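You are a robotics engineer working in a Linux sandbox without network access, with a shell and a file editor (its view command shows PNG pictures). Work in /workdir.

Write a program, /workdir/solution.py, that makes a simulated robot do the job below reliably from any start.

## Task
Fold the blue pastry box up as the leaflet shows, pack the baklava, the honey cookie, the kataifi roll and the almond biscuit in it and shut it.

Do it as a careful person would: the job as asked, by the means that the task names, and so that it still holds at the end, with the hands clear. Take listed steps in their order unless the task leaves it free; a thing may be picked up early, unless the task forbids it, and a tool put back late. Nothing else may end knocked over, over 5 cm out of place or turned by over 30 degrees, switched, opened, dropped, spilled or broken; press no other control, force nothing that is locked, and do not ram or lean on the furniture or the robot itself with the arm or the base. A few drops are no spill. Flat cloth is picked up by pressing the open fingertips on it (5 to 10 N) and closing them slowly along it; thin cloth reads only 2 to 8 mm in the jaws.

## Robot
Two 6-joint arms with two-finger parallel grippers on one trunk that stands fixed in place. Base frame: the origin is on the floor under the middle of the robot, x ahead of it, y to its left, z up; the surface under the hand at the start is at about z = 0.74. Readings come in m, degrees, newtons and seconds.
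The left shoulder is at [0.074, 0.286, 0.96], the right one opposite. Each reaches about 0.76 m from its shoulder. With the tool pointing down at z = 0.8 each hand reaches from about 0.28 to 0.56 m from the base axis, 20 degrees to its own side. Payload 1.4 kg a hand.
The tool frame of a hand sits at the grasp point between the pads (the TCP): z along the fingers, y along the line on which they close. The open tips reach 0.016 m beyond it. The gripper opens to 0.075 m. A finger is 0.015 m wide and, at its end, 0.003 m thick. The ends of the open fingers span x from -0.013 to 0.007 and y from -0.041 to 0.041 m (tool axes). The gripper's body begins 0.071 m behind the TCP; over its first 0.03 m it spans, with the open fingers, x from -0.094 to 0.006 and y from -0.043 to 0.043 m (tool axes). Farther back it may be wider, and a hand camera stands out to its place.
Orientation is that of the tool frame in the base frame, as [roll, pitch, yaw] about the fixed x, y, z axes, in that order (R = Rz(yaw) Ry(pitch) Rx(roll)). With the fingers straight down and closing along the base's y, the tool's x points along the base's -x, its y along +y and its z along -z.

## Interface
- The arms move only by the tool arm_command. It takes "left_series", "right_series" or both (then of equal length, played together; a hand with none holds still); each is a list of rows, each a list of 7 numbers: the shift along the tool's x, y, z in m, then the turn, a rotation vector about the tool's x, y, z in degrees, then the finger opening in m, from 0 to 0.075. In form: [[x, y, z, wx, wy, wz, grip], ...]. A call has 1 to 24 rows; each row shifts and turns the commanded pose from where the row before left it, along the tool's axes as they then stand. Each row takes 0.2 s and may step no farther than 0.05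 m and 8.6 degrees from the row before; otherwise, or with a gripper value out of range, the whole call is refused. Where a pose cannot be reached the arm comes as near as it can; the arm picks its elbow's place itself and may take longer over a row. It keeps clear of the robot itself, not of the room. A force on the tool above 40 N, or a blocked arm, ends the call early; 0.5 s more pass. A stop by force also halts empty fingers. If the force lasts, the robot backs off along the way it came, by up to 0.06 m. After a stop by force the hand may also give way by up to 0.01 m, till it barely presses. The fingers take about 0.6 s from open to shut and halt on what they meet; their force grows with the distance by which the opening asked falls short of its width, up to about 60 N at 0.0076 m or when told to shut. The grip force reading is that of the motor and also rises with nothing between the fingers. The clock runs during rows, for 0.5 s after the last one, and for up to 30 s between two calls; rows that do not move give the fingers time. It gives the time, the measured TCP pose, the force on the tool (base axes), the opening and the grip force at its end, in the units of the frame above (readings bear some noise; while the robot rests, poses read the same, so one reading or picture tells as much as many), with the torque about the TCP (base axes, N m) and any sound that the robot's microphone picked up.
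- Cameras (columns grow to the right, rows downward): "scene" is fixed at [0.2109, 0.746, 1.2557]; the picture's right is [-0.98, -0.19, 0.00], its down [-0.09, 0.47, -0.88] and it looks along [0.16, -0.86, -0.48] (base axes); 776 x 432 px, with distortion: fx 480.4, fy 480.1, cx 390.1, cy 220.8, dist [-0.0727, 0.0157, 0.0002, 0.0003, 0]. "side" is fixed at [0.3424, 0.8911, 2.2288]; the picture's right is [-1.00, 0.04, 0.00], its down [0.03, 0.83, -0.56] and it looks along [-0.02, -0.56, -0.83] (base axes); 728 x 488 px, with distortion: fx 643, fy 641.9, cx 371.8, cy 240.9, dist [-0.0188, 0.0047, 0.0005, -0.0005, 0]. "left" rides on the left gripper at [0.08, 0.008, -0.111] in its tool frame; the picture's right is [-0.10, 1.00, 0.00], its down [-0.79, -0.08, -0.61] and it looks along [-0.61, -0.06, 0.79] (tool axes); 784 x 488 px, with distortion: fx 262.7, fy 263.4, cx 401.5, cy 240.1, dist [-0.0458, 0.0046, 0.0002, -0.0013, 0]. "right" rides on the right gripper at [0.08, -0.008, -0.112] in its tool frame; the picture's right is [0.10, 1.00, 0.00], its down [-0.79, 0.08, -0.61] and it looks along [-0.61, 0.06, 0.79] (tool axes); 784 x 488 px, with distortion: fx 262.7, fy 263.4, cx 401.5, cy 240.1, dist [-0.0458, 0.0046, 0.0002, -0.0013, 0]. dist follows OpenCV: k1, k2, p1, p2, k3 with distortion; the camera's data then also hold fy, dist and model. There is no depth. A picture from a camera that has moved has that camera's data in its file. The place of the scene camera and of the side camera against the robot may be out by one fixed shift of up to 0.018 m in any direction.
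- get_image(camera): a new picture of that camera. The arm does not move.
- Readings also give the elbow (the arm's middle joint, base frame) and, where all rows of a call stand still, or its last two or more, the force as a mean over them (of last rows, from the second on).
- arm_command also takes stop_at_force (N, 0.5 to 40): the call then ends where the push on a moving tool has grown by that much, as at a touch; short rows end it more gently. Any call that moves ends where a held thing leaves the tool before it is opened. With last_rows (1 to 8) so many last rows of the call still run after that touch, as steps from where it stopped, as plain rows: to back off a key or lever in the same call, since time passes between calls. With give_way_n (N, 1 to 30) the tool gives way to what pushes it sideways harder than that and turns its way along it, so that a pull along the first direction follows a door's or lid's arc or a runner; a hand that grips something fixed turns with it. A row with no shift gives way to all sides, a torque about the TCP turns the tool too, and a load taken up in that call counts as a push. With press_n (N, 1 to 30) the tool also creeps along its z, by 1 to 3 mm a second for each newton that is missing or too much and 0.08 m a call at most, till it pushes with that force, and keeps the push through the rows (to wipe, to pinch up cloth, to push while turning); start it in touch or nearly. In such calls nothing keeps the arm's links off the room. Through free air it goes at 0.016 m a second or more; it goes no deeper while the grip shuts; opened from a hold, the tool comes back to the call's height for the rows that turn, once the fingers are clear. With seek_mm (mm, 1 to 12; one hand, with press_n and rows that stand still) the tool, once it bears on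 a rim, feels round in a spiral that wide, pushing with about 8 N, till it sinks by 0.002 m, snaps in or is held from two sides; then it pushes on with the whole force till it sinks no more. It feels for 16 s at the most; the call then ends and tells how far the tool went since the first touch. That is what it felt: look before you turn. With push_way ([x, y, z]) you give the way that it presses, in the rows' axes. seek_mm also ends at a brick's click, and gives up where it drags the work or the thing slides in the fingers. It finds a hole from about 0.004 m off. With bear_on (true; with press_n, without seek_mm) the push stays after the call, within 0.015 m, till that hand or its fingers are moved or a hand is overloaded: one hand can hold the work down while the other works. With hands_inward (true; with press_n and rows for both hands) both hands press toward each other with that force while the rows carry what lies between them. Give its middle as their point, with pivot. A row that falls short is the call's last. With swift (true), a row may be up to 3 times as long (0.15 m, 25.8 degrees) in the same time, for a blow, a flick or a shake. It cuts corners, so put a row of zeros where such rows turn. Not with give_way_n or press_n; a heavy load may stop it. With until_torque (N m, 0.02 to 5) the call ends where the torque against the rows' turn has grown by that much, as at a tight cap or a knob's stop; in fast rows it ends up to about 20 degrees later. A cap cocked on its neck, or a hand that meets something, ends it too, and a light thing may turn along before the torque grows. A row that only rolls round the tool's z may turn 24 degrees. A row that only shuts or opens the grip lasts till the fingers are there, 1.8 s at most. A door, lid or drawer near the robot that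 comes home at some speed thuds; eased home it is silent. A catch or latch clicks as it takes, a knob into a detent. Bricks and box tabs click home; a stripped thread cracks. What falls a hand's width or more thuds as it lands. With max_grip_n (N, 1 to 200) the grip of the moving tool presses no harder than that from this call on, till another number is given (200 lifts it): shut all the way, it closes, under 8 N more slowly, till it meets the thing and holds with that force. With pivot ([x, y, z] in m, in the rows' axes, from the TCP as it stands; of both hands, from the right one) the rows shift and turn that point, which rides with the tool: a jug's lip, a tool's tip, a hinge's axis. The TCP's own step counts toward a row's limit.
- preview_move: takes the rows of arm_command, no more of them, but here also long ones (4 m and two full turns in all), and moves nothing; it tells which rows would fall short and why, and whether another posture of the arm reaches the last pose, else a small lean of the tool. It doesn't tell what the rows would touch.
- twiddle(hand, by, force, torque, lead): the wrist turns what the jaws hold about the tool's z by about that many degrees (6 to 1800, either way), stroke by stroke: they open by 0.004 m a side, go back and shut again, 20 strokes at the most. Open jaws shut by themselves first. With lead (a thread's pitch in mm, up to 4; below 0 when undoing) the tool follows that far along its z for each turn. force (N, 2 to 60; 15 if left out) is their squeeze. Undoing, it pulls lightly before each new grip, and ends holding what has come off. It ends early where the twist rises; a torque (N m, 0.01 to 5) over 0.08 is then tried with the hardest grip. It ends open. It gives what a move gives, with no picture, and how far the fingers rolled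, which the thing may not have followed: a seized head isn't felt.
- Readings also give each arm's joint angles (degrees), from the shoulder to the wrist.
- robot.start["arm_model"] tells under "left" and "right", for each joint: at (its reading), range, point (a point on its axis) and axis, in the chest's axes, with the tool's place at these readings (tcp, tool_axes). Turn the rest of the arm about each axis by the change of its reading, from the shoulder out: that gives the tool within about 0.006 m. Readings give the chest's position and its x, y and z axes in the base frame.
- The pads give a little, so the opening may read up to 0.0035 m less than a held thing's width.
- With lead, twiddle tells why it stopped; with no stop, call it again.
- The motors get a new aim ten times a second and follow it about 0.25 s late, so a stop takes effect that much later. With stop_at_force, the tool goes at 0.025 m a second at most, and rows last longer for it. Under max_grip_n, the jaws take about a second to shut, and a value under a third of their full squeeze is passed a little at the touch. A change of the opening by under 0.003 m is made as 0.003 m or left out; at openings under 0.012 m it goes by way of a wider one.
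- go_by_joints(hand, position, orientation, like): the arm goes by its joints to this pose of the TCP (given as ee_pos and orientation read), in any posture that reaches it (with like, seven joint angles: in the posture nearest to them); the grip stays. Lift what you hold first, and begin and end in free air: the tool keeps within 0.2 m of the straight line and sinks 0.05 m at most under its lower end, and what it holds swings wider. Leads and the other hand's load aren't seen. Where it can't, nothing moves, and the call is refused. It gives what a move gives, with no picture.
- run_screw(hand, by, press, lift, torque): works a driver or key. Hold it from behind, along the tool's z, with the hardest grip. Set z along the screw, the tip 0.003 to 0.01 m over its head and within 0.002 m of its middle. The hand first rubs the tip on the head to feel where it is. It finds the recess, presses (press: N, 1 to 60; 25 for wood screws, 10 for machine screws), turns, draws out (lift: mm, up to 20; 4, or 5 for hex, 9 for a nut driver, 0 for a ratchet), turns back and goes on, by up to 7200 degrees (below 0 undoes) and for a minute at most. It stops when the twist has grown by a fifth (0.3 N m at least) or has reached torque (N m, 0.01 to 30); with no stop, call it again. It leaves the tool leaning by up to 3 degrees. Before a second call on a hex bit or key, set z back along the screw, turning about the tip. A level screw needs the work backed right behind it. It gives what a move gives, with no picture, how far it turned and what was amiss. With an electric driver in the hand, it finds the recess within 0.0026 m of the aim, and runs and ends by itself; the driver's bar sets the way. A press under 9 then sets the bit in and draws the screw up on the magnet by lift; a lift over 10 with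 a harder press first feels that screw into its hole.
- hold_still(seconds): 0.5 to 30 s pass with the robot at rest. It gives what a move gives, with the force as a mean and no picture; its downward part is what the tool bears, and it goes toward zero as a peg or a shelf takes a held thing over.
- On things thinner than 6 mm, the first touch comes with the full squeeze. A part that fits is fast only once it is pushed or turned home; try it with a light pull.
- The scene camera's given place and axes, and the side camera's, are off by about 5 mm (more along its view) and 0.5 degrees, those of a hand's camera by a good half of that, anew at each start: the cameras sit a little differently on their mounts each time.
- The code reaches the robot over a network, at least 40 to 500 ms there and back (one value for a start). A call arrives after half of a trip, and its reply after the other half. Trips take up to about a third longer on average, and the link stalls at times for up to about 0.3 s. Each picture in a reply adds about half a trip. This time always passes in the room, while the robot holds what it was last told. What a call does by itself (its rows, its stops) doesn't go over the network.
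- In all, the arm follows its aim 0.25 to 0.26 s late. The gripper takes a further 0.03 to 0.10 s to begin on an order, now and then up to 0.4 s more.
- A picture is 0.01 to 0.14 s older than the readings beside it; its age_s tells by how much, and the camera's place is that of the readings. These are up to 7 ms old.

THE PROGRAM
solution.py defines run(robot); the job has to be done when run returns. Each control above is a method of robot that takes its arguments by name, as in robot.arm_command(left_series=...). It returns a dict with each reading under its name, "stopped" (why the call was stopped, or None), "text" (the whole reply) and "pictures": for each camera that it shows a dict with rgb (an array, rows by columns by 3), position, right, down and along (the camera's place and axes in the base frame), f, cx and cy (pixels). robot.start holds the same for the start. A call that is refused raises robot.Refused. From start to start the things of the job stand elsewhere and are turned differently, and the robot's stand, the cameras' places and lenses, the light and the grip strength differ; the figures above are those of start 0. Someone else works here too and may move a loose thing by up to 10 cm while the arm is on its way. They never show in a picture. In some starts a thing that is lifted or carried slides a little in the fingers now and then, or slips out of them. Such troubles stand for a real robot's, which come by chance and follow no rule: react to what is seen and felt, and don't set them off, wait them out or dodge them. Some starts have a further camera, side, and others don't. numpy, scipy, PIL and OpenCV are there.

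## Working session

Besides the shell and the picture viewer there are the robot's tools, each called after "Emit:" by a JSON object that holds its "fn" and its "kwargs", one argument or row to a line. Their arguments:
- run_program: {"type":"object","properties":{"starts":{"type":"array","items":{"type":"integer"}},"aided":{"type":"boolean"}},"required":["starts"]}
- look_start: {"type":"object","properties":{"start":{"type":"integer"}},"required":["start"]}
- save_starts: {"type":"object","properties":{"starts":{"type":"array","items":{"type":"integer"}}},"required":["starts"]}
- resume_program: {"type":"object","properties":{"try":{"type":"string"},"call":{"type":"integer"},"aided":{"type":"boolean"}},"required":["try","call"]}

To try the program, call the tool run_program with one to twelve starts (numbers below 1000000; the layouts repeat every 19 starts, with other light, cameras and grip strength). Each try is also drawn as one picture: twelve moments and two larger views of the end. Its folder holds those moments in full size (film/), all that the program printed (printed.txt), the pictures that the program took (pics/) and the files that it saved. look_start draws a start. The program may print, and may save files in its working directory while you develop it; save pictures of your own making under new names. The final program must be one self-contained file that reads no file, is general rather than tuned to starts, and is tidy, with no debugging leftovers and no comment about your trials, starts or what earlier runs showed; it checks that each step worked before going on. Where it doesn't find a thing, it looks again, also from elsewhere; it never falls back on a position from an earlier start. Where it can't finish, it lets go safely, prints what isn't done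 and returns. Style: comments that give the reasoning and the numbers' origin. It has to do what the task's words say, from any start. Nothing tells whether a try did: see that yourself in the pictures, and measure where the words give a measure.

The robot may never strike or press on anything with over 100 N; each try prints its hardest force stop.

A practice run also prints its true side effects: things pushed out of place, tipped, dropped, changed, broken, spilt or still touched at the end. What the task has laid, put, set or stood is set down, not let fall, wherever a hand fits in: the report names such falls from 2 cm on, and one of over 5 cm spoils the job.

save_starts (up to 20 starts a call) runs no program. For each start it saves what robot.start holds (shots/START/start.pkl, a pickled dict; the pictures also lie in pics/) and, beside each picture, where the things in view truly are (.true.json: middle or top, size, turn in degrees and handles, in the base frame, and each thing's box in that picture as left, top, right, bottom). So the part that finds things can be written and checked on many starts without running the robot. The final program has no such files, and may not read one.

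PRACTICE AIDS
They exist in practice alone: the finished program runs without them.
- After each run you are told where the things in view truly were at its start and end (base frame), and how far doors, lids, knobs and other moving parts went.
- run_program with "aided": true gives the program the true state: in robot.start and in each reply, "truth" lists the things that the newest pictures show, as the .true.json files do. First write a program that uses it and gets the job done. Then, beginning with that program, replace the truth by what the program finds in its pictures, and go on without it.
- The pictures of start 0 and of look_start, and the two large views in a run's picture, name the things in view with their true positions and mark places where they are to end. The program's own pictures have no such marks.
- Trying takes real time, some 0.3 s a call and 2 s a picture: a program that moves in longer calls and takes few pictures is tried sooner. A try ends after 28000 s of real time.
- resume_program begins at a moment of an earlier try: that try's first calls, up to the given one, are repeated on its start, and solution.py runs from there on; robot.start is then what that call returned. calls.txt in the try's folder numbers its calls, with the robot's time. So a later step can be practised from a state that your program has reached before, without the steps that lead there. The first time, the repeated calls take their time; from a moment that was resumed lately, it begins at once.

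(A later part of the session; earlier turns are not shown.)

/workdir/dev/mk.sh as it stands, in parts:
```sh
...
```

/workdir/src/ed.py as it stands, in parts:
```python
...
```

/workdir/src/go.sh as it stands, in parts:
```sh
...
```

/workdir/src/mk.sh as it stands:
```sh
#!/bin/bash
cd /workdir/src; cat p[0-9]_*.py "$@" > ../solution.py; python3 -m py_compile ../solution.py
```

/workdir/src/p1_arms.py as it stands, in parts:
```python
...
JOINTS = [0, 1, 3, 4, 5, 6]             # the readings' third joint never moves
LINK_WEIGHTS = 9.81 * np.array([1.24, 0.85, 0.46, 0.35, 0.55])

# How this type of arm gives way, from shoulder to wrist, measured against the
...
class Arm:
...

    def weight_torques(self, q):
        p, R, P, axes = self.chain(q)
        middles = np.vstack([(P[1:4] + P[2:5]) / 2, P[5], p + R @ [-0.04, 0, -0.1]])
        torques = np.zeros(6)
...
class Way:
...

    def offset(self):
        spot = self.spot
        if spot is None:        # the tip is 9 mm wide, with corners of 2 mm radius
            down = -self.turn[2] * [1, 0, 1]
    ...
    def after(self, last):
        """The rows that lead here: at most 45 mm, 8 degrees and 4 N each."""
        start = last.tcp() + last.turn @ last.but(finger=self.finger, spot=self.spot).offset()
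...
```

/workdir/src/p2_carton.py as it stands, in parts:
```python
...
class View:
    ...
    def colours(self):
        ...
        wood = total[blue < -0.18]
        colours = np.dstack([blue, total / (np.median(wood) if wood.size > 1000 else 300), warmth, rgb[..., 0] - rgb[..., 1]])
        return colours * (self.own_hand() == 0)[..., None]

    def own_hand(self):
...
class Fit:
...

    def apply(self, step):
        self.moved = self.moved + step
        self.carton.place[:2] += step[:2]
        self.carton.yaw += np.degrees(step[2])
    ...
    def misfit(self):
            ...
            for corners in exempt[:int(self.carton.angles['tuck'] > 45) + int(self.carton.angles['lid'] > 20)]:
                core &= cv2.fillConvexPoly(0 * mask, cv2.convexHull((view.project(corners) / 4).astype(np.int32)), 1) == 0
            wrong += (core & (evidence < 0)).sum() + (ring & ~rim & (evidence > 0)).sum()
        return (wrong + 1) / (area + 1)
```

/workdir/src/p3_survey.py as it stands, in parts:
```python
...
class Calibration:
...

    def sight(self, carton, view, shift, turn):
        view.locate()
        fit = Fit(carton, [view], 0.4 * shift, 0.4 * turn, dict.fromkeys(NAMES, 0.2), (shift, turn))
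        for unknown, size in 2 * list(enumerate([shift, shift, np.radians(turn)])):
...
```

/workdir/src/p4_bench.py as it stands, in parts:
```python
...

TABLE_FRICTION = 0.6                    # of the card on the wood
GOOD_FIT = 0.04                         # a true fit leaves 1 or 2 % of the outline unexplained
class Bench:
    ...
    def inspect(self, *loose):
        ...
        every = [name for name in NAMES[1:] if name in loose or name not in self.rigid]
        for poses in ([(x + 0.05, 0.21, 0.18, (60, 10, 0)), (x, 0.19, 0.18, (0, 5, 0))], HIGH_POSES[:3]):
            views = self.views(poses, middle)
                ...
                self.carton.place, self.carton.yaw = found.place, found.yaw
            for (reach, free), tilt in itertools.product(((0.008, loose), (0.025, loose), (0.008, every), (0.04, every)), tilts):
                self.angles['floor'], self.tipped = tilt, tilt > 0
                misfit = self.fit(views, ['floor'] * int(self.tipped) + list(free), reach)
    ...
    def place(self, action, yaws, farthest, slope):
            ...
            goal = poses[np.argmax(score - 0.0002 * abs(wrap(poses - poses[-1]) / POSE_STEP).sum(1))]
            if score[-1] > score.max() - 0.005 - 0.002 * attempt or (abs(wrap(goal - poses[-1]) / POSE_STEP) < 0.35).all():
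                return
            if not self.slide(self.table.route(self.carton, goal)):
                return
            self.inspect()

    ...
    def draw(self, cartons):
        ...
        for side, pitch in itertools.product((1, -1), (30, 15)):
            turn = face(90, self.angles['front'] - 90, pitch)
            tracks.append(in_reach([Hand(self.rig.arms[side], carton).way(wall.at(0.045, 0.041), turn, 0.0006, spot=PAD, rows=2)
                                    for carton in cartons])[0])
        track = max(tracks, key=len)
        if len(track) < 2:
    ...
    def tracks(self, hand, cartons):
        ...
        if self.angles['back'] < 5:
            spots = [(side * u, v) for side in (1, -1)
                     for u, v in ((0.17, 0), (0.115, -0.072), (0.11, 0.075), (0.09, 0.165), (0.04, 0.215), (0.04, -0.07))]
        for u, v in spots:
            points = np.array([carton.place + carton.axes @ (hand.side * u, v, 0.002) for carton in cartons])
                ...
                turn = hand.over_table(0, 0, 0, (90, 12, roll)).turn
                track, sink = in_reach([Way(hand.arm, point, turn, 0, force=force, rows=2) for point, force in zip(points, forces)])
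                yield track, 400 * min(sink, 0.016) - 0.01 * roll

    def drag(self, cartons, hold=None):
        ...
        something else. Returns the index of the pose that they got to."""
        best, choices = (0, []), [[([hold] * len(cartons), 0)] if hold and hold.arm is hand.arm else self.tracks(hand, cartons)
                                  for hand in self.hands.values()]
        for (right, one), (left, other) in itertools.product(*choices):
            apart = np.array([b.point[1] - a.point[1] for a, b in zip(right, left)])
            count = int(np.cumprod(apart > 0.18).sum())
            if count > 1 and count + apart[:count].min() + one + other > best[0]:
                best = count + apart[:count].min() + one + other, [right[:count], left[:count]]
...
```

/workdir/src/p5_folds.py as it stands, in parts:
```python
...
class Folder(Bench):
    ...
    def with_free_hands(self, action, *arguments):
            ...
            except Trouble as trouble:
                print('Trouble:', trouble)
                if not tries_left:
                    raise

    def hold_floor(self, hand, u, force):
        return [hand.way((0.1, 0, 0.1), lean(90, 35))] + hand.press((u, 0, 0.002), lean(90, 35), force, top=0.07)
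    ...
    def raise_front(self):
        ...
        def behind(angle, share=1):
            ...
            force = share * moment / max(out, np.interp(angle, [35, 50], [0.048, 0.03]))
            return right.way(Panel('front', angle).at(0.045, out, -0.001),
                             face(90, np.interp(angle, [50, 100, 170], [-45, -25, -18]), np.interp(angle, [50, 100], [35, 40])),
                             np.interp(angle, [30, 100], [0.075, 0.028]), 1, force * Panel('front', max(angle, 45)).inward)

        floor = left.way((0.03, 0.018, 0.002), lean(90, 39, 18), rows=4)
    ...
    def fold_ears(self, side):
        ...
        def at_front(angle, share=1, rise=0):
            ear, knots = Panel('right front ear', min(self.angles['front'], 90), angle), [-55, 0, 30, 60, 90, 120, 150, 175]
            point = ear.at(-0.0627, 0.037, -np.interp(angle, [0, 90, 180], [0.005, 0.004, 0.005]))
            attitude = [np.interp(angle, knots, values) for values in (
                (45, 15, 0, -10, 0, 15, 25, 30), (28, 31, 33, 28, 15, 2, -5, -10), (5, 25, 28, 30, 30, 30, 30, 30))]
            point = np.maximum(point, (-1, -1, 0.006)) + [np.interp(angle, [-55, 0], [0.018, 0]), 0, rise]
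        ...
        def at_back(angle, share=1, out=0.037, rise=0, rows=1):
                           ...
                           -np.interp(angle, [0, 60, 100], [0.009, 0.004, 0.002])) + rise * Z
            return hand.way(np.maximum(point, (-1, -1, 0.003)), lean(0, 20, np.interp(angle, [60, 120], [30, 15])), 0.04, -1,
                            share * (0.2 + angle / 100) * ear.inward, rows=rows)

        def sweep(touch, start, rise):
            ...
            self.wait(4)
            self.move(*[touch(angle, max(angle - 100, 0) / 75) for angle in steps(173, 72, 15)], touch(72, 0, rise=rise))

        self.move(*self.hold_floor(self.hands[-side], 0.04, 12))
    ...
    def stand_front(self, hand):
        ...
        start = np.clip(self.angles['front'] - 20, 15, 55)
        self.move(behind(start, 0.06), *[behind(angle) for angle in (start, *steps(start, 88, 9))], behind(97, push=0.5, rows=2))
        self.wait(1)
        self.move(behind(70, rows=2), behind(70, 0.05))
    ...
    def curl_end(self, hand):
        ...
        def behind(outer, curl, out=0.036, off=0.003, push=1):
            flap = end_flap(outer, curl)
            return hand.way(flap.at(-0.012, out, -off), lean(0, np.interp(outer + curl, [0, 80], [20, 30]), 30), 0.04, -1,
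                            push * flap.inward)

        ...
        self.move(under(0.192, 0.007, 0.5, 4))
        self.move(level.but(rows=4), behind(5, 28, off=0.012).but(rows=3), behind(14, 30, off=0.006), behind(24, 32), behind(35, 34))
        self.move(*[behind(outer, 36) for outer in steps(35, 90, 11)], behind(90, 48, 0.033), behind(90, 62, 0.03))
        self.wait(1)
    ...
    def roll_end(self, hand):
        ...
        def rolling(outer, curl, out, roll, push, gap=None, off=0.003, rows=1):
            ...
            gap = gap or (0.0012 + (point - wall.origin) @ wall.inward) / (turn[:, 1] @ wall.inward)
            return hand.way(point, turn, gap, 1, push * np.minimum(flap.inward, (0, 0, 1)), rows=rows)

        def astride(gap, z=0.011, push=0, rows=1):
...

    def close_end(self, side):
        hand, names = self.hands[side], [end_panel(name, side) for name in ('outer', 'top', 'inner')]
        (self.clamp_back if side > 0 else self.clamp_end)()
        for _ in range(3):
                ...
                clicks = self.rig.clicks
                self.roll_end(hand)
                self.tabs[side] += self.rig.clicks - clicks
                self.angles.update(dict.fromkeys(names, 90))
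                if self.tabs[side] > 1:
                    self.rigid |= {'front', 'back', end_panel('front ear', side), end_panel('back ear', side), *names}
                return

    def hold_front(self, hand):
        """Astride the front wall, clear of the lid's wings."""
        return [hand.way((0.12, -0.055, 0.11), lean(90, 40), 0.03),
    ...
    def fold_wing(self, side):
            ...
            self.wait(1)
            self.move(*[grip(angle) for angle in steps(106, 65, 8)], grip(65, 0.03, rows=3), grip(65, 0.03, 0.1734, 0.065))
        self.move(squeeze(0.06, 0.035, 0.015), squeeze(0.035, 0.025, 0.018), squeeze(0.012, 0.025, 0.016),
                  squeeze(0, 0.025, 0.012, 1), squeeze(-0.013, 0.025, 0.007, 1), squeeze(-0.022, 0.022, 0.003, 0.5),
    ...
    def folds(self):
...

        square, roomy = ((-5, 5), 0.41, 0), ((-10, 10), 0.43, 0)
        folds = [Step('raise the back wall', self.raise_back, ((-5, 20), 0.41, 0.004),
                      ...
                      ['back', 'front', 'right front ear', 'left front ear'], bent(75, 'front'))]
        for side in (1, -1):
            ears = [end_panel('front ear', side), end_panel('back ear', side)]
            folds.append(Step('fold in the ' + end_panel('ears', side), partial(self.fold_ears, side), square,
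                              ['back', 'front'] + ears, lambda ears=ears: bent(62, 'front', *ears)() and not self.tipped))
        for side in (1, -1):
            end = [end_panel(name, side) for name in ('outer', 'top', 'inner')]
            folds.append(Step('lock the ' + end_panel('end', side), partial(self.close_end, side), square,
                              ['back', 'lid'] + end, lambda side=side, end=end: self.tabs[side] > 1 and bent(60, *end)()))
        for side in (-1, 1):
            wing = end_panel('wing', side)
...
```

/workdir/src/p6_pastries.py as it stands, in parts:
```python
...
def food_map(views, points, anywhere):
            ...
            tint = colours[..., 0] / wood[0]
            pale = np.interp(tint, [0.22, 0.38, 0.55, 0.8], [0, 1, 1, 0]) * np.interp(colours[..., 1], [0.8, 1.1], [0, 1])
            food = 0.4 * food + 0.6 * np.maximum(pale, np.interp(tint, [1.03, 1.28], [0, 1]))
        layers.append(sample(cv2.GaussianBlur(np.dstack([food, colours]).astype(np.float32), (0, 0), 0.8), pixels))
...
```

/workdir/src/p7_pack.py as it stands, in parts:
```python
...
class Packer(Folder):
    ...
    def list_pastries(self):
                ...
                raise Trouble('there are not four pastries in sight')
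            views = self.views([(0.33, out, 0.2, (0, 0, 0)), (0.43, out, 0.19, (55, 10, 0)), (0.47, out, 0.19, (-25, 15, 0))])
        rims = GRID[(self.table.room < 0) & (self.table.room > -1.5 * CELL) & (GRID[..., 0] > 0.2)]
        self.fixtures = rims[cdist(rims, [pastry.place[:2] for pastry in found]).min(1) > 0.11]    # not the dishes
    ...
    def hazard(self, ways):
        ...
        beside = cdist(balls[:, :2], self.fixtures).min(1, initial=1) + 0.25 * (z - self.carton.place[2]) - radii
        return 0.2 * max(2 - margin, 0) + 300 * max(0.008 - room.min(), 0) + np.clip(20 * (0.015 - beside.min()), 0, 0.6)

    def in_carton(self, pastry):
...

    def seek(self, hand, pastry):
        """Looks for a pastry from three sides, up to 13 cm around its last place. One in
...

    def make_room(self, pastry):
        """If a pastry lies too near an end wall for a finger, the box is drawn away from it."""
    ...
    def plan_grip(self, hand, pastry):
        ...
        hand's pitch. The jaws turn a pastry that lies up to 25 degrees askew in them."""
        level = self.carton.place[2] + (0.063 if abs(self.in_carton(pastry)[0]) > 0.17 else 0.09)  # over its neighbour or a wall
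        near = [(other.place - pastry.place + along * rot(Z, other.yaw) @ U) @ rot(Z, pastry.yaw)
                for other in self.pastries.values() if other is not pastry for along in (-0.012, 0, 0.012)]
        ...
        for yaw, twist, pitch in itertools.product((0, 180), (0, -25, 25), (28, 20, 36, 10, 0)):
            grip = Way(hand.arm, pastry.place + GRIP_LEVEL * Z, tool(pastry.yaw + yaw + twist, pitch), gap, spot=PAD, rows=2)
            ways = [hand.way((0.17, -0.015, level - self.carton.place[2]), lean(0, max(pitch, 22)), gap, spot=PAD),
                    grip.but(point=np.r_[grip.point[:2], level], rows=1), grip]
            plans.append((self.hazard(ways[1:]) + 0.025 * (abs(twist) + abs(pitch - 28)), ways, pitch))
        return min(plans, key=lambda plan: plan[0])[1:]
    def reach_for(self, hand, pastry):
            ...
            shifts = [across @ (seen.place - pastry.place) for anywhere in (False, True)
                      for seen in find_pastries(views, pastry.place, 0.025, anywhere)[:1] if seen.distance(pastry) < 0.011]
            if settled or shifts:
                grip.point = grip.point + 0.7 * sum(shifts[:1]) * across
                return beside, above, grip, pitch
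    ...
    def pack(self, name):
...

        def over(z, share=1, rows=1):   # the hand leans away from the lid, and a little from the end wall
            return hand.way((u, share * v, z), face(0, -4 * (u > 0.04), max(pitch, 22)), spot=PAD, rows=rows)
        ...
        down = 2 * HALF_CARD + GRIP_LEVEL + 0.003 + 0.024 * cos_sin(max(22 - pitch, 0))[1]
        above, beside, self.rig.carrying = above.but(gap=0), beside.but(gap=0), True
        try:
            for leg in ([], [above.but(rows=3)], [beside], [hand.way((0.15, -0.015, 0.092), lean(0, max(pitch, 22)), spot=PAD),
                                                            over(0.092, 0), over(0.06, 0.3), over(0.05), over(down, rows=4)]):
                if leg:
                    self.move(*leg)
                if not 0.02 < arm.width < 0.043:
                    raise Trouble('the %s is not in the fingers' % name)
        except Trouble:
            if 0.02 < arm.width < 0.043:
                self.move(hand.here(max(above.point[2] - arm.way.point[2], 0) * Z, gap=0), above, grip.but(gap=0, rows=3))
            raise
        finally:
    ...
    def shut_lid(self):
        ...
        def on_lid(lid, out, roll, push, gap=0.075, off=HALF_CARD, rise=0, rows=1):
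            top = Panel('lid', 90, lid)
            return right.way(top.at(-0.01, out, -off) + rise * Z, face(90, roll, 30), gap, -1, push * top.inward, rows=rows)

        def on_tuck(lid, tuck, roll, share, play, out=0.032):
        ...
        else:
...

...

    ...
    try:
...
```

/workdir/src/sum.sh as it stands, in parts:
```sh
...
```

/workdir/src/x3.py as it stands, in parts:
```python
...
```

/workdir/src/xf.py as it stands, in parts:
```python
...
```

```bash
cd /workdir/src; cat > /tmp/e.py <<'EOF'
import sys; sys.path.insert(0,'/workdir/src')
from ed import *
# ---- p1
sub(P1,'''    def weight_torques(self, q):
''','''    def weight_torques(self, q):
        """What the links' weights put on each joint."""
''')
sub(P1,'''    def offset(self):
''','''    def offset(self):
        """From the TCP to the spot, in tool axes."""
''')
sub(P1,'''                row, stops = re.search(r'row (\\d+)', stop), stops + 1
                if self.carrying or stops > 4 or not row or not any(why in stop for why in ['left the tool', *pressing]):
''','''                row, stops = re.search(r'row (\\d+)', stop), stops + 1
                harmless = not self.carrying and any(why in stop for why in ['left the tool', *pressing])
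                if stops > 4 or not row or not harmless:
''')
sub(P1,'''LINK_WEIGHTS = 9.81 * np.array([1.24, 0.85, 0.46, 0.35, 0.55])
''','''LINK_WEIGHTS = 9.81 * np.array([1.24, 0.85, 0.46, 0.35, 0.55])      # from how far the soft joints sag
''')
sub(P1,'''        """The rows that lead here: at most 45 mm, 8 degrees and 4 N each."""''','''        """The rows that lead here: 45 mm and 8 degrees keep within a row's limits, and 4 N each is gentle."""''')
# ---- p2
sub(P2,'''        colours = np.dstack([blue, total / (np.median(wood) if wood.size > 1000 else 300), warmth, rgb[..., 0] - rgb[..., 1]])
        return colours * (self.own_hand() == 0)[..., None]
''','''        brightness = total / (np.median(wood) if wood.size > 1000 else 300)
        return np.dstack([blue, brightness, warmth, rgb[..., 0] - rgb[..., 1]]) * (self.own_hand() == 0)[..., None]
''')
sub(P2,'''        for side in (1, -1):
            parts += [[(x, side * (self.width / 2 + y), z) for z, xs, thick in FINGER[i:i + 2] for x in xs for y in (0, thick)]
                      for i in range(len(FINGER) - 1)]
''','''        for side, ends in itertools.product((1, -1), zip(FINGER, FINGER[1:])):
            parts.append([(x, side * (self.width / 2 + y), z) for z, xs, thick in ends for x in xs for y in (0, thick)])
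''')
sub(P2,'''                core &= cv2.fillConvexPoly(0 * mask, cv2.convexHull((view.project(corners) / 4).astype(np.int32)), 1) == 0
''','''                hull = cv2.convexHull((view.project(corners) / 4).astype(np.int32))
                core &= cv2.fillConvexPoly(0 * mask, hull, 1) == 0
''')
sub(P2,'''    def apply(self, step):
''','''    def apply(self, step):
        """Changes all unknowns by this step (m and rad)."""
''')
sub(P3,'''    def sight(self, carton, view, shift, turn):
''','''    def sight(self, carton, view, shift, turn):
        """Keeps a camera's pose against the blank, if the outline fits well."""
''')
# ---- p4
sub(P4,'''            for (reach, free), tilt in itertools.product(((0.008, loose), (0.025, loose), (0.008, every), (0.04, every)), tilts):
''','''            for (reach, free), tilt in itertools.product(searches, tilts):
''')
sub(P4,'''        for poses in ([(x + 0.05''','''        searches = (0.008, loose), (0.025, loose), (0.008, every), (0.04, every)
        for poses in ([(x + 0.05''')
sub(P4,'''            if score[-1] > score.max() - 0.005 - 0.002 * attempt or (abs(wrap(goal - poses[-1]) / POSE_STEP) < 0.35).all():
                return
            if not self.slide(self.table.route(self.carton, goal)):
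                return
''','''            good_enough = score[-1] > score.max() - 0.005 - 0.002 * attempt
            there = (abs(wrap(goal - poses[-1]) / POSE_STEP) < 0.35).all()
            if good_enough or there or not self.slide(self.table.route(self.carton, goal)):
                return
''')
sub(P4,'''            turn = face(90, self.angles['front'] - 90, pitch)
            tracks.append(in_reach([Hand(self.rig.arms[side], carton).way(wall.at(0.045, 0.041), turn, 0.0006, spot=PAD, rows=2)
                                    for carton in cartons])[0])
''','''            grip = wall.at(0.045, 0.041), face(90, self.angles['front'] - 90, pitch), PINCH
            ways = [Hand(self.rig.arms[side], carton).way(*grip, spot=PAD, rows=2) for carton in cartons]
            tracks.append(in_reach(ways)[0])
''')
sub(P4,'''            spots = [(side * u, v) for side in (1, -1)
                     for u, v in ((0.17, 0), (0.115, -0.072), (0.11, 0.075), (0.09, 0.165), (0.04, 0.215), (0.04, -0.07))]
''','''            spots = [(0.17, 0), (0.115, -0.072), (0.11, 0.075), (0.09, 0.165), (0.04, 0.215), (0.04, -0.07)]
            spots += [(-u, v) for u, v in spots]
''')
sub(P4,'''                track, sink = in_reach([Way(hand.arm, point, turn, 0, force=force, rows=2) for point, force in zip(points, forces)])
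''','''                track, sink = in_reach([Way(hand.arm, point, turn, 0, force=force, rows=2)
                                        for point, force in zip(points, forces)])
''')
sub(P4,'''        best, choices = (0, []), [[([hold] * len(cartons), 0)] if hold and hold.arm is hand.arm else self.tracks(hand, cartons)
                                  for hand in self.hands.values()]
''','''        choices = [[([hold] * len(cartons), 0)] if hold and hold.arm is hand.arm else self.tracks(hand, cartons)
                   for hand in self.hands.values()]
        best = 0, []
''')
sub(P4,'''            count = int(np.cumprod(apart > 0.18).sum())
''','''            count = int(np.cumprod(apart > 0.18).sum())         # nearer than that, the hands would meet
''')
sub(P4,'''TABLE_FRICTION = 0.6 ''','''PINCH = 0.0006                          # 1 mm under the board's thickness, which gives about 8 N
TABLE_FRICTION = 0.6 ''')
# ---- p5
s=open(P5).read(); open(P5,'w').write(s.replace('0.0006','PINCH'))
sub(P5,'''            return right.way(Panel('front', angle).at(0.045, out, -0.001),
                             face(90, np.interp(angle, [50, 100, 170], [-45, -25, -18]), np.interp(angle, [50, 100], [35, 40])),
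                             np.interp(angle, [30, 100], [0.075, 0.028]), 1, force * Panel('front', max(angle, 45)).inward)
''','''            turn = face(90, np.interp(angle, [50, 100, 170], [-45, -25, -18]), np.interp(angle, [50, 100], [35, 40]))
            return right.way(Panel('front', angle).at(0.045, out, -0.001), turn,
                             np.interp(angle, [30, 100], [0.075, 0.028]), 1, force * Panel('front', max(angle, 45)).inward)
'''.replace('''turn,
                             np.interp(angle, [30, 100], [0.075, 0.028]), 1, force''','''turn, gap, 1,
                             force''').replace('''            turn = face''','''            gap = np.interp(angle, [30, 100], [0.075, 0.028])
            turn = face'''))
sub(P5,'''            ear, knots = Panel('right front ear', min(self.angles['front'], 90), angle), [-55, 0, 30, 60, 90, 120, 150, 175]
''','''            ear = Panel('right front ear', min(self.angles['front'], 90), angle)
''')
sub(P5,'''            attitude = [np.interp(angle, knots, values) for values in (
''','''            attitude = [np.interp(angle, [-55, 0, 30, 60, 90, 120, 150, 175], values) for values in (
''')
sub(P5,'''            return hand.way(np.maximum(point, (-1, -1, 0.003)), lean(0, 20, np.interp(angle, [60, 120], [30, 15])), 0.04, -1,
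                            share''','''            return hand.way(np.maximum(point, (-1, -1, 0.003)), lean(0, 20, np.interp(angle, [60, 120], [30, 15])),
                            0.04, -1, share''')
sub(P5,'''for angle in steps(173, 72, 15)], touch(72, 0, rise=rise))''','''for angle in steps(173, 72, 15)],
                      touch(72, 0, rise=rise))''')
sub(P5,'''*steps(start, 88, 9))], behind(97''','''*steps(start, 88, 9))],
                  behind(97''')
sub(P5,'''            return hand.way(flap.at(-0.012, out, -off), lean(0, np.interp(outer + curl, [0, 80], [20, 30]), 30), 0.04, -1,
                            push''','''            return hand.way(flap.at(-0.012, out, -off), lean(0, np.interp(outer + curl, [0, 80], [20, 30]), 30),
                            0.04, -1, push''')
sub(P5,'''behind(14, 30, off=0.006), behind(24, 32)''','''behind(14, 30, off=0.006),
                  behind(24, 32)''')
sub(P5,'''steps(106, 65, 8)], grip(65, 0.03, rows=3), grip''','''steps(106, 65, 8)],
                      grip(65, 0.03, rows=3), grip''')
sub(P5,'''                              ['back', 'front'] + ears, lambda ears=ears: bent(62, 'front', *ears)() and not self.tipped))
''','''                              ['back', 'front'] + ears, partial(standing, ears)))
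''')
sub(P5,'''                              ['back', 'lid'] + end, lambda side=side, end=end: self.tabs[side] > 1 and bent(60, *end)()))
''','''                              ['back', 'lid'] + end, partial(locked, side, end)))
''')
sub(P5,'''        square, roomy =''','''        def standing(ears):
            return bent(62, 'front', *ears)() and not self.tipped

        def locked(side, end):
            return self.tabs[side] > 1 and bent(60, *end)()

        square, roomy =''')
sub(P5,'''    def close_end(self, side):
''','''    def close_end(self, side):
        """Curls an end flap up, and rolls it in once the picture shows it standing."""
''')
sub(P5,'''                self.roll_end(hand)
                self.tabs[side] += self.rig.clicks - clicks
                self.angles.update(dict.fromkeys(names, 90))
                if self.tabs[side] > 1:
                    self.rigid |= {'front', 'back', end_panel('front ear', side), end_panel('back ear', side), *names}
                return
''','''                try:
                    self.roll_end(hand)
                finally:                # a click counts even if the move is stopped after it
                    self.tabs[side] += self.rig.clicks - clicks
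                    if self.tabs[side] > 1:
                        self.rigid |= {'front', 'back', *names, *ears}
                self.angles.update(dict.fromkeys(names, 90))
                return
''')
sub(P5,'''        (self.clamp_back if side > 0''','''        ears = end_panel('front ear', side), end_panel('back ear', side)
        (self.clamp_back if side > 0''')
sub(P5,'''                print('Trouble:', trouble)
                if not tries_left:
                    raise
''','''                if not tries_left:
                    raise
                print('Beginning again: %s.' % trouble)
''')
sub(P5,'''                print('Trouble:', trouble)
            self.with_free_hands(self.inspect, *step.loose)
            if step.done():
                return
''','''                print('Broken off: %s.' % trouble)
            self.with_free_hands(self.inspect, *step.loose)
            print('Done:' if step.done() else 'Not yet done:', step.name)
            if step.done():
                return
''')
# ---- p6
sub(P6,'''            pale = np.interp(tint, [0.22, 0.38, 0.55, 0.8], [0, 1, 1, 0]) * np.interp(colours[..., 1], [0.8, 1.1], [0, 1])
''','''            bright = np.interp(colours[..., 1], [0.8, 1.1], [0, 1])
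            pale = bright * np.interp(tint, [0.22, 0.38, 0.55, 0.8], [0, 1, 1, 0])
''')
# ---- p7
sub(P7,'''(0, 0, 0)), (0.43, out, 0.19, (55, 10, 0)), (0.47''','''(0, 0, 0)), (0.43, out, 0.19, (55, 10, 0)),
                                (0.47''')
sub(P7,'''        return 0.2 * max(2 - margin, 0) + 300 * max(0.008 - room.min(), 0) + np.clip(20 * (0.015 - beside.min()), 0, 0.6)
''','''        return (0.2 * max(2 - margin, 0) + 300 * max(0.008 - room.min(), 0)
                + np.clip(20 * (0.015 - beside.min()), 0, 0.6))
''')
sub(P7,'''        level = self.carton.place[2] + (0.063 if abs(self.in_carton(pastry)[0]) > 0.17 else 0.09)  # over its neighbour or a wall
''','''        height = 0.063 if abs(self.in_carton(pastry)[0]) > 0.17 else 0.09       # over its neighbour, or over a wall
''')
sub(P7,'''            grip = Way(hand.arm, pastry.place + GRIP_LEVEL * Z, tool(pastry.yaw + yaw + twist, pitch), gap, spot=PAD, rows=2)
            ways = [hand.way((0.17, -0.015, level - self.carton.place[2]), lean(0, max(pitch, 22)), gap, spot=PAD),
                    grip.but(point=np.r_[grip.point[:2], level], rows=1), grip]
''','''            turn = tool(pastry.yaw + yaw + twist, pitch)
            grip = Way(hand.arm, pastry.place + GRIP_LEVEL * Z, turn, gap, spot=PAD, rows=2)
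            ways = [hand.way((0.17, -0.015, height), lean(0, max(pitch, 22)), gap, spot=PAD),
                    grip.but(point=np.r_[grip.point[:2], self.carton.place[2] + height], rows=1), grip]
''')
sub(P7,'''                      for seen in find_pastries(views, pastry.place, 0.025, anywhere)[:1] if seen.distance(pastry) < 0.011]
''','''                      for seen in find_pastries(views, pastry.place, 0.025, anywhere)[:1]
                      if seen.distance(pastry) < 0.011]
''')
sub(P7,'''        above, beside, self.rig.carrying = above.but(gap=0), beside.but(gap=0), True
        try:
            for leg in ([], [above.but(rows=3)], [beside], [hand.way((0.15, -0.015, 0.092), lean(0, max(pitch, 22)), spot=PAD),
                                                            over(0.092, 0), over(0.06, 0.3), over(0.05), over(down, rows=4)]):
''','''        inward = [hand.way((0.15, -0.015, 0.092), lean(0, max(pitch, 22)), spot=PAD),
                  over(0.092, 0), over(0.06, 0.3), over(0.05), over(down, rows=4)]
        above, beside, self.rig.carrying = above.but(gap=0), beside.but(gap=0), True
        try:
            for leg in ([], [above.but(rows=3)], [beside], inward):
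''')
sub(P7,'''            if 0.02 < arm.width < 0.043:
                self.move(hand.here(max(above.point[2] - arm.way.point[2], 0) * Z, gap=0), above, grip.but(gap=0, rows=3))
''','''            if holding():               # it goes back to where it was
                rise = max(above.point[2] - arm.way.point[2], 0)
                self.move(hand.here(rise * Z, gap=0), above, grip.but(gap=0, rows=3))
''')
sub(P7,'''                if not 0.02 < arm.width < 0.043:
''','''                if not holding():
''')
sub(P7,'''        def over(z, share=1, rows=1): ''','''        def holding():                  # a pastry in its case is 32 mm wide, and soft
            return 0.02 < arm.width < 0.043

        def over(z, share=1, rows=1): ''')
sub(P7,'''face(90, roll, 30), gap, -1, push * top.inward, rows=rows)''','''face(90, roll, 30), gap, -1, push * top.inward,
                             rows=rows)''')
sub(P7,'''1, 0.003) for tuck in steps(55, 115, 9)])''','''1, 0.003)
                        for tuck in steps(55, 115, 9)])''')
sub(P7,'''0.2, 0.001) for lid in steps(half, 62, 6)])''','''0.2, 0.001)
                        for lid in steps(half, 62, 6)])''')
sub(P7,'''                self.drag([Carton(carton.place + 0.01 * i * away / np.linalg.norm(away), carton.yaw) for i in range(6)], hold)
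''','''                step = 0.01 * away / np.linalg.norm(away)
                self.drag([Carton(carton.place + i * step, carton.yaw) for i in range(6)], hold)
''')
sub(P7,'''def run(robot):
''','''def run(robot):
    """Whatever ends the job early, the hands let go and what is left is printed."""
''')
sub(P7,'''    except (Trouble, robot.Refused) as trouble:
        print('Gave up''','''    except Exception as trouble:
        print('Gave up''')
EOF
python3 /tmp/e.py; ./mk.sh; awk 'length>120{print FILENAME":"FNR": "$0}' p[0-9]_*.py | cut -c1-190; sed -i 's/STOP|Trouble|/STOP|Broken|Beginning|Not yet|Gave|/' sum.sh; sed -n '/def pack/,/def shut_lid/p' p7_pack.py
```

```text
    def pack(self, name):
        """Carries a pastry low over the table, should it slip, and sets it down in the box."""
        pastry, carton, taken = self.pastries[name], self.carton, []
        for other in self.pastries.values():
            if other.slot:              # it has gone along with the box
                other.place[:2], other.yaw = (carton.place + carton.axes @ [*other.slot, 0])[:2], carton.yaw
                taken.append(other.slot)
        hand = self.hands[1 if pastry.place[1] < carton.place[1] else -1]
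        arm, (u, v) = hand.arm, next((u, v) for u, v in SLOTS if (hand.side * u, v) not in taken)
        beside, above, grip, pitch = self.reach_for(hand, pastry)
        self.move(grip.but(point=grip.point + 0.012 * Z, rows=1), grip, max_grip_n=SOFT_GRIP)
        self.move(grip.but(gap=0, rows=1), grip.but(gap=0))
        for _ in range(5):              # so softly, the jaws may take seconds to shut
            width = arm.width
            self.wait(0.6)
            if arm.width > width - 0.001 and width < 0.043:
                break

        def holding():                  # a pastry in its case is 32 mm wide, and soft
            return 0.02 < arm.width < 0.043

        def over(z, share=1, rows=1):   # the hand leans away from the lid, and a little from the end wall
            return hand.way((u, share * v, z), face(0, -4 * (u > 0.04), max(pitch, 22)), spot=PAD, rows=rows)

        # It is let go 3 mm above the floor, so as never to be pressed on it.
        down = 2 * HALF_CARD + GRIP_LEVEL + 0.003 + 0.024 * cos_sin(max(22 - pitch, 0))[1]
        inward = [hand.way((0.15, -0.015, 0.092), lean(0, max(pitch, 22)), spot=PAD),
                  over(0.092, 0), over(0.06, 0.3), over(0.05), over(down, rows=4)]
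        above, beside, self.rig.carrying = above.but(gap=0), beside.but(gap=0), True
        try:
            for leg in ([], [above.but(rows=3)], [beside], inward):
                if leg:
                    self.move(*leg)
                if not holding():
                    raise Trouble('the %s is not in the fingers' % name)
        except Trouble:
            if holding():               # it goes back to where it was
                rise = max(above.point[2] - arm.way.point[2], 0)
                self.move(hand.here(rise * Z, gap=0), above, grip.but(gap=0, rows=3))
            raise
        finally:
            pastry.place[:2], self.rig.carrying = arm.way.point[:2], False
            gap = np.clip(arm.width + 0.007, 0.036, 0.075)
            self.move(hand.here(gap=gap), hand.here(gap=gap, rows=2), hand.here(0.03 * Z, gap=gap, rows=3))
        self.move(hand.here((0, -0.02 - v, 0.04)), hand.way((u, -0.02, 0.15), lean(0, 10), 0.075))
        pastry.yaw = carton.yaw
        if any(seen.distance(pastry) < 0.016 for seen in find_pastries([View(self.rig, arm)], pastry.place, 0.025)):
            pastry.slot = hand.side * u, v

    def shut_lid(self):
```

```bash
cd /workdir/src; python3 - <<'EOF'
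import pickle
for run,a,b in (('104_start46',392,399),('094_start33',350,358)):
    rec=[r for r in pickle.load(open('/workdir/runs/%s/rec.pkl'%run,'rb')) if r[0] not in('fit','restore')]
    for i,(n,r) in enumerate(rec):
        if a<=i<=b and 'clock' in r and 'left_ee_pos' in r: print(i,n,r['clock'],r['left_gripper_width'],r['right_gripper_width'],r['left_ee_pos'][2],r['right_ee_pos'][2],str(r.get('stopped'))[:60])
EOF
grep -h "left the tool" ../runs/09[0-4]*/log.txt | cut -c1-60 | head
```

```text
392 arm_command 670.9 0.0558 0.0745 0.7669 0.9403 None
393 arm_command 672.7 0.0367 0.0745 0.7663 0.9403 None
394 hold_still 674.0 0.0316 0.0745 0.7664 0.94 None
395 hold_still 675.2 0.0316 0.0745 0.7664 0.94 None
396 arm_command 677.1 0.0187 0.0745 0.8093 0.94 stopped in row 3 (left hand): the held thing left the tool; 
397 arm_command 679.0 0.0357 0.0745 0.8393 0.94 None
398 arm_command 680.0 0.0357 0.0745 0.8392 0.94 None
399 arm_command 681.1 0.0357 0.0745 0.8392 0.94 None
350 arm_command 541.9 0.075 0.0256 0.9375 0.802 None
351 arm_command 543.2 0.075 0.0004 0.9375 0.8048 stopped in row 1 (right hand): the held thing left the tool;
352 arm_command 545.0 0.075 0.0364 0.9373 0.833 None
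353 arm_command 546.0 0.075 0.0364 0.9368 0.8332 None
354 arm_command 546.9 0.075 0.0364 0.9368 0.8347 None
355 arm_command 547.9 0.075 0.0364 0.9369 0.8662 None
356 arm_command 551.7 0.075 0.075 0.939 0.9353 None
  STOP 377 stopped in row 1 (right hand): the held thing lef
  STOP 244 stopped in row 1 (right hand): the held thing lef
  STOP 351 stopped in row 1 (right hand): the held thing lef
```

```bash
cd /workdir/src; cat > /tmp/e.py <<'EOF'
import sys; sys.path.insert(0,'/workdir/src')
from ed import *
sub(P1,'# from how far the soft joints sag','# estimates in N, from the shoulder out')
block(P7,'    def seek','    def make_room','''    def look_round(self, hand, middle, reach):
        """The pastries around a point on the table, as one camera sees them from three sides."""
        x, out, views = middle[0], np.clip(-hand.side * middle[1], 0.1, 0.44), []
        self.move(hand.raised(0.15))
        for yaw in (-30, 15, 65):
            poses = [hand.over_table(max(x - short, 0.3), out, 0.17, (yaw, pitch, 0))
                     for short, pitch in ((0, 0), (0.04, 8), (0.08, 20), (0.14, 25), (0.2, 25), (-0.06, -12))]
            self.move(poses[np.argmin([self.hazard([pose]) + 0.1 * i for i, pose in enumerate(poses)])])
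            views.append(View(self.rig, hand.arm))
        return [seen for seen in find_pastries(views, middle, reach, anywhere=True) if seen.contrast > 0.35]

    def seek(self, hand, pastry):
        """Looks for a pastry up to 13 cm around its last place, and then on this hand's whole side.
        One in the box may be a packed one, so it comes last. Tells whether it has moved."""
        def merit(seen):
            boxed = (abs(self.in_carton(seen)[:2]) < (0.1, 0.05)).all()
            return seen.contrast - 0.2 * (seen.pale != pastry.pale) - 0.4 * boxed

        others = [other for other in self.pastries.values() if other is not pastry]
        for middle, reach in ((pastry.place, 0.13), (np.array([0.45, -0.26 * hand.side, pastry.place[2]]), 0.22)):
            found = [seen for seen in self.look_round(hand, middle, reach) if min(map(seen.distance, others)) > 0.02]
            if found:
                best = max(found, key=merit)
                moved, pastry.place, pastry.yaw = pastry.distance(best) > 0.007, best.place, best.yaw
                return moved
        raise Trouble('a pastry is not to be seen')

''')
sub(P7,'''        except Trouble:
            if holding():               # it goes back to where it was
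''','''        except Trouble:
            self.move(hand.here(gap=0), hand.here(gap=0, rows=3))
            if holding():               # it goes back to where it was
''')
EOF
python3 /tmp/e.py; cat > x10.py <<'EOF'

# dev: a pastry dropped far from where it is believed to be
_seek=Packer.seek
def fseek(b,hand,p):
    if not getattr(b,'fooled',0) and getattr(b,'dropped',None) is not None: b.fooled=1; p.place=p.place+[0.02,0.2,0]
    return _seek(b,hand,p)
Packer.seek=fseek
EOF
./go.sh 094_start35 9 9; echo "DROPS=[0.17]" >> xf.py; ./mk.sh dbg.py x3.py xf.py x8.py x10.py
```

```text
KEEP 9 296 t=564
```

Emit:
{"fn": "resume_program", "kwargs": {
  "try": "094_start35",
  "call": 296,
  "aided": true
}}

```text
start 35: the program ran to its end; ended at 657 s after 58 calls; force stops 0; side effects: none; picture: runs/105_start35/film.png
truly, at the start (base frame, m): blue pastry box middle [0.383, 0.016, 0.741], turned -63.0 degrees; baklava middle [0.623, 0.359, 0.759], turned -174.0 degrees; blue pastry box inside top [0.387, 0.018, 0.742], turned -63.0 degrees; honey cookie middle [0.626, 0.283, 0.759], turned 179.0 degrees; kataifi roll middle [0.491, -0.395, 0.759], turned -9.0 degrees; almond biscuit middle [0.496, -0.319, 0.759], turned -2.0 degrees; brass thumb nut middle [0.32, 0.585, 0.752], turned -90.0 degrees; brass thumb nut middle [0.32, 0.65, 0.752], turned -90.0 degrees; hopper lid middle [0.49, 0.555, 0.754], turned 0.0 degrees; oblong sweet dish middle [0.493, -0.357, 0.745], turned -4.0 degrees; blue pastry box left inner wall middle [0.302, 0.177, 0.741], turned to 0.0 degrees (shut 90.0, open 0.0); white batter hopper middle [0.515, 0.64, 0.768], turned 0.0 degrees; blue pastry box left wall top middle [0.314, 0.153, 0.741], turned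 to 0.0 degrees (shut 90.0, open 0.0); blue pastry box left back ear middle [0.397, 0.159, 0.741], turned to 0.0 degrees (shut 90.0, open 0.0); blue pastry box left outer wall middle [0.327, 0.129, 0.741], turned to 0.0 degrees (shut 90.0, open 0.0); blue pastry box left lid wing middle [0.475, 0.186, 0.741], turned to 0.0 degrees (shut 90.0, open 0.0)
truly, at the end (base frame, m): blue pastry box middle [0.404, -0.005, 0.741], turned -86.0 degrees; baklava middle [0.421, 0.019, 0.756], turned -177.0 degrees; blue pastry box inside top [0.408, -0.005, 0.742], turned -86.0 degrees; honey cookie middle [0.626, 0.283, 0.759], turned 179.0 degrees; kataifi roll middle [0.491, -0.395, 0.759], turned -9.0 degrees; almond biscuit middle [0.496, -0.319, 0.759], turned -2.0 degrees; blue pastry box left lid wing middle [0.464, 0.09, 0.847], turned to 98.2 degrees (shut 90.0, open 0.0); blue pastry box left wall top middle [0.396, 0.093, 0.791], turned to 90.3 degrees (shut 90.0, open 0.0); blue pastry box right wall top middle [0.412, -0.104, 0.791], turned to 90.9 degrees (shut 90.0, open 0.0); blue pastry box right lid wing middle [0.478, -0.09, 0.847], turned to 97.8 degrees (shut 90.0, open 0.0); blue pastry box left outer wall middle [0.396, 0.096, 0.766], turned to 89.5 degrees (shut 90.0, open 0.0); blue pastry box left inner wall middle [0.397, 0.091, 0.766], turned to 89.1 degrees (shut 90.0, open 0.0); blue pastry box right outer wall middle [0.412, -0.106, 0.766], turned to 89.5 degrees (shut 90.0, open 0.0); blue pastry box right inner wall middle [0.411, -0.101, 0.766], turned to 88.5 degrees (shut 90.0, open 0.0); blue pastry box left back ear middle [0.427, 0.095, 0.765], turned to 89.5 degrees (shut 90.0, open 0.0); blue pastry box right back ear middle [0.442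, -0.101, 0.765], turned to 89.5 degrees (shut 90.0, open 0.0)
truly, parts that move: blue pastry box left inner wall turns from 90 (shut) to 0 (open) degrees: 0 at the start, 0 to 89.1 on the way, 89.1 at the end; blue pastry box left wall top turns from 90 (shut) to 0 (open) degrees: 0 at the start, 0 to 90.3 on the way, 90.3 at the end; blue pastry box left back ear turns from 90 (shut) to 0 (open) degrees: 0 at the start, 0 to 89.5 on the way, 89.5 at the end; blue pastry box left outer wall turns from 90 (shut) to 0 (open) degrees: 0 at the start, 0 to 89.5 on the way, 89.5 at the end; blue pastry box left lid wing turns from 90 (shut) to 0 (open) degrees: 0 at the start, 0 to 98.2 on the way, 98.2 at the end; blue pastry box right wall top turns from 90 (shut) to 0 (open) degrees: 90.9 at the start, 90.9 to 90.9 on the way, 90.9 at the end; blue pastry box right lid wing turns from 90 (shut) to 0 (open) degrees: 97.8 at the start, 97.8 to 97.8 on the way, 97.8 at the end; blue pastry box right outer wall turns from 90 (shut) to 0 (open) degrees: 89.5 at the start, 89.5 to 89.5 on the way, 89.5 at the end
```

```bash
cd /workdir/runs; cut -c1-150 105_start35/log.txt | grep -v "^ look" | grep -v "^ plan"| head -40
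```

```text
KEEP 9 296 t=565
# pack the baklava
 find1 299 bak [5, -1] 0 c0.41
 find1 299 bak [3, -1] 0 c0.47
 DROP at [-167, -15, 68]
Broken off: dev drop.
  truth bak [-167, -22, 14] 0 t0 hon [-270, 243, 19] -5 t0 kat [395, 57, 19] -13 t0 alm [320, 68, 19] -6 t0
Not yet done: pack the baklava
 find3 326 
 find3 333 hon [-3, -1] -6 c0.92 | bak [0, 0] 0 c0.67 | ?[239, 77] -179 c0.19 | ?[628, 85] 93 c0.13
 find1 336 
 find1 336 bak [1, -1] -1 c0.42
 find1 345 bak [-1, -2] -1 c0.87
 in box baklava [-23, 19, 16] -1 0
  truth bak [-23, 19, 16] -1 t0 hon [-270, 243, 19] -5 t0 kat [395, 57, 19] -13 t0 alm [320, 68, 19] -6 t0
Done: pack the baklava
KEEP 10 354 t=656
```

```bash
cd /workdir/src; ./mk.sh; cp ../solution.py ../bak2/solution_v1.py; cp p[0-9]_*.py ../bak2/; awk 'length>120' ../solution.py | wc -l
```

```text
0
```

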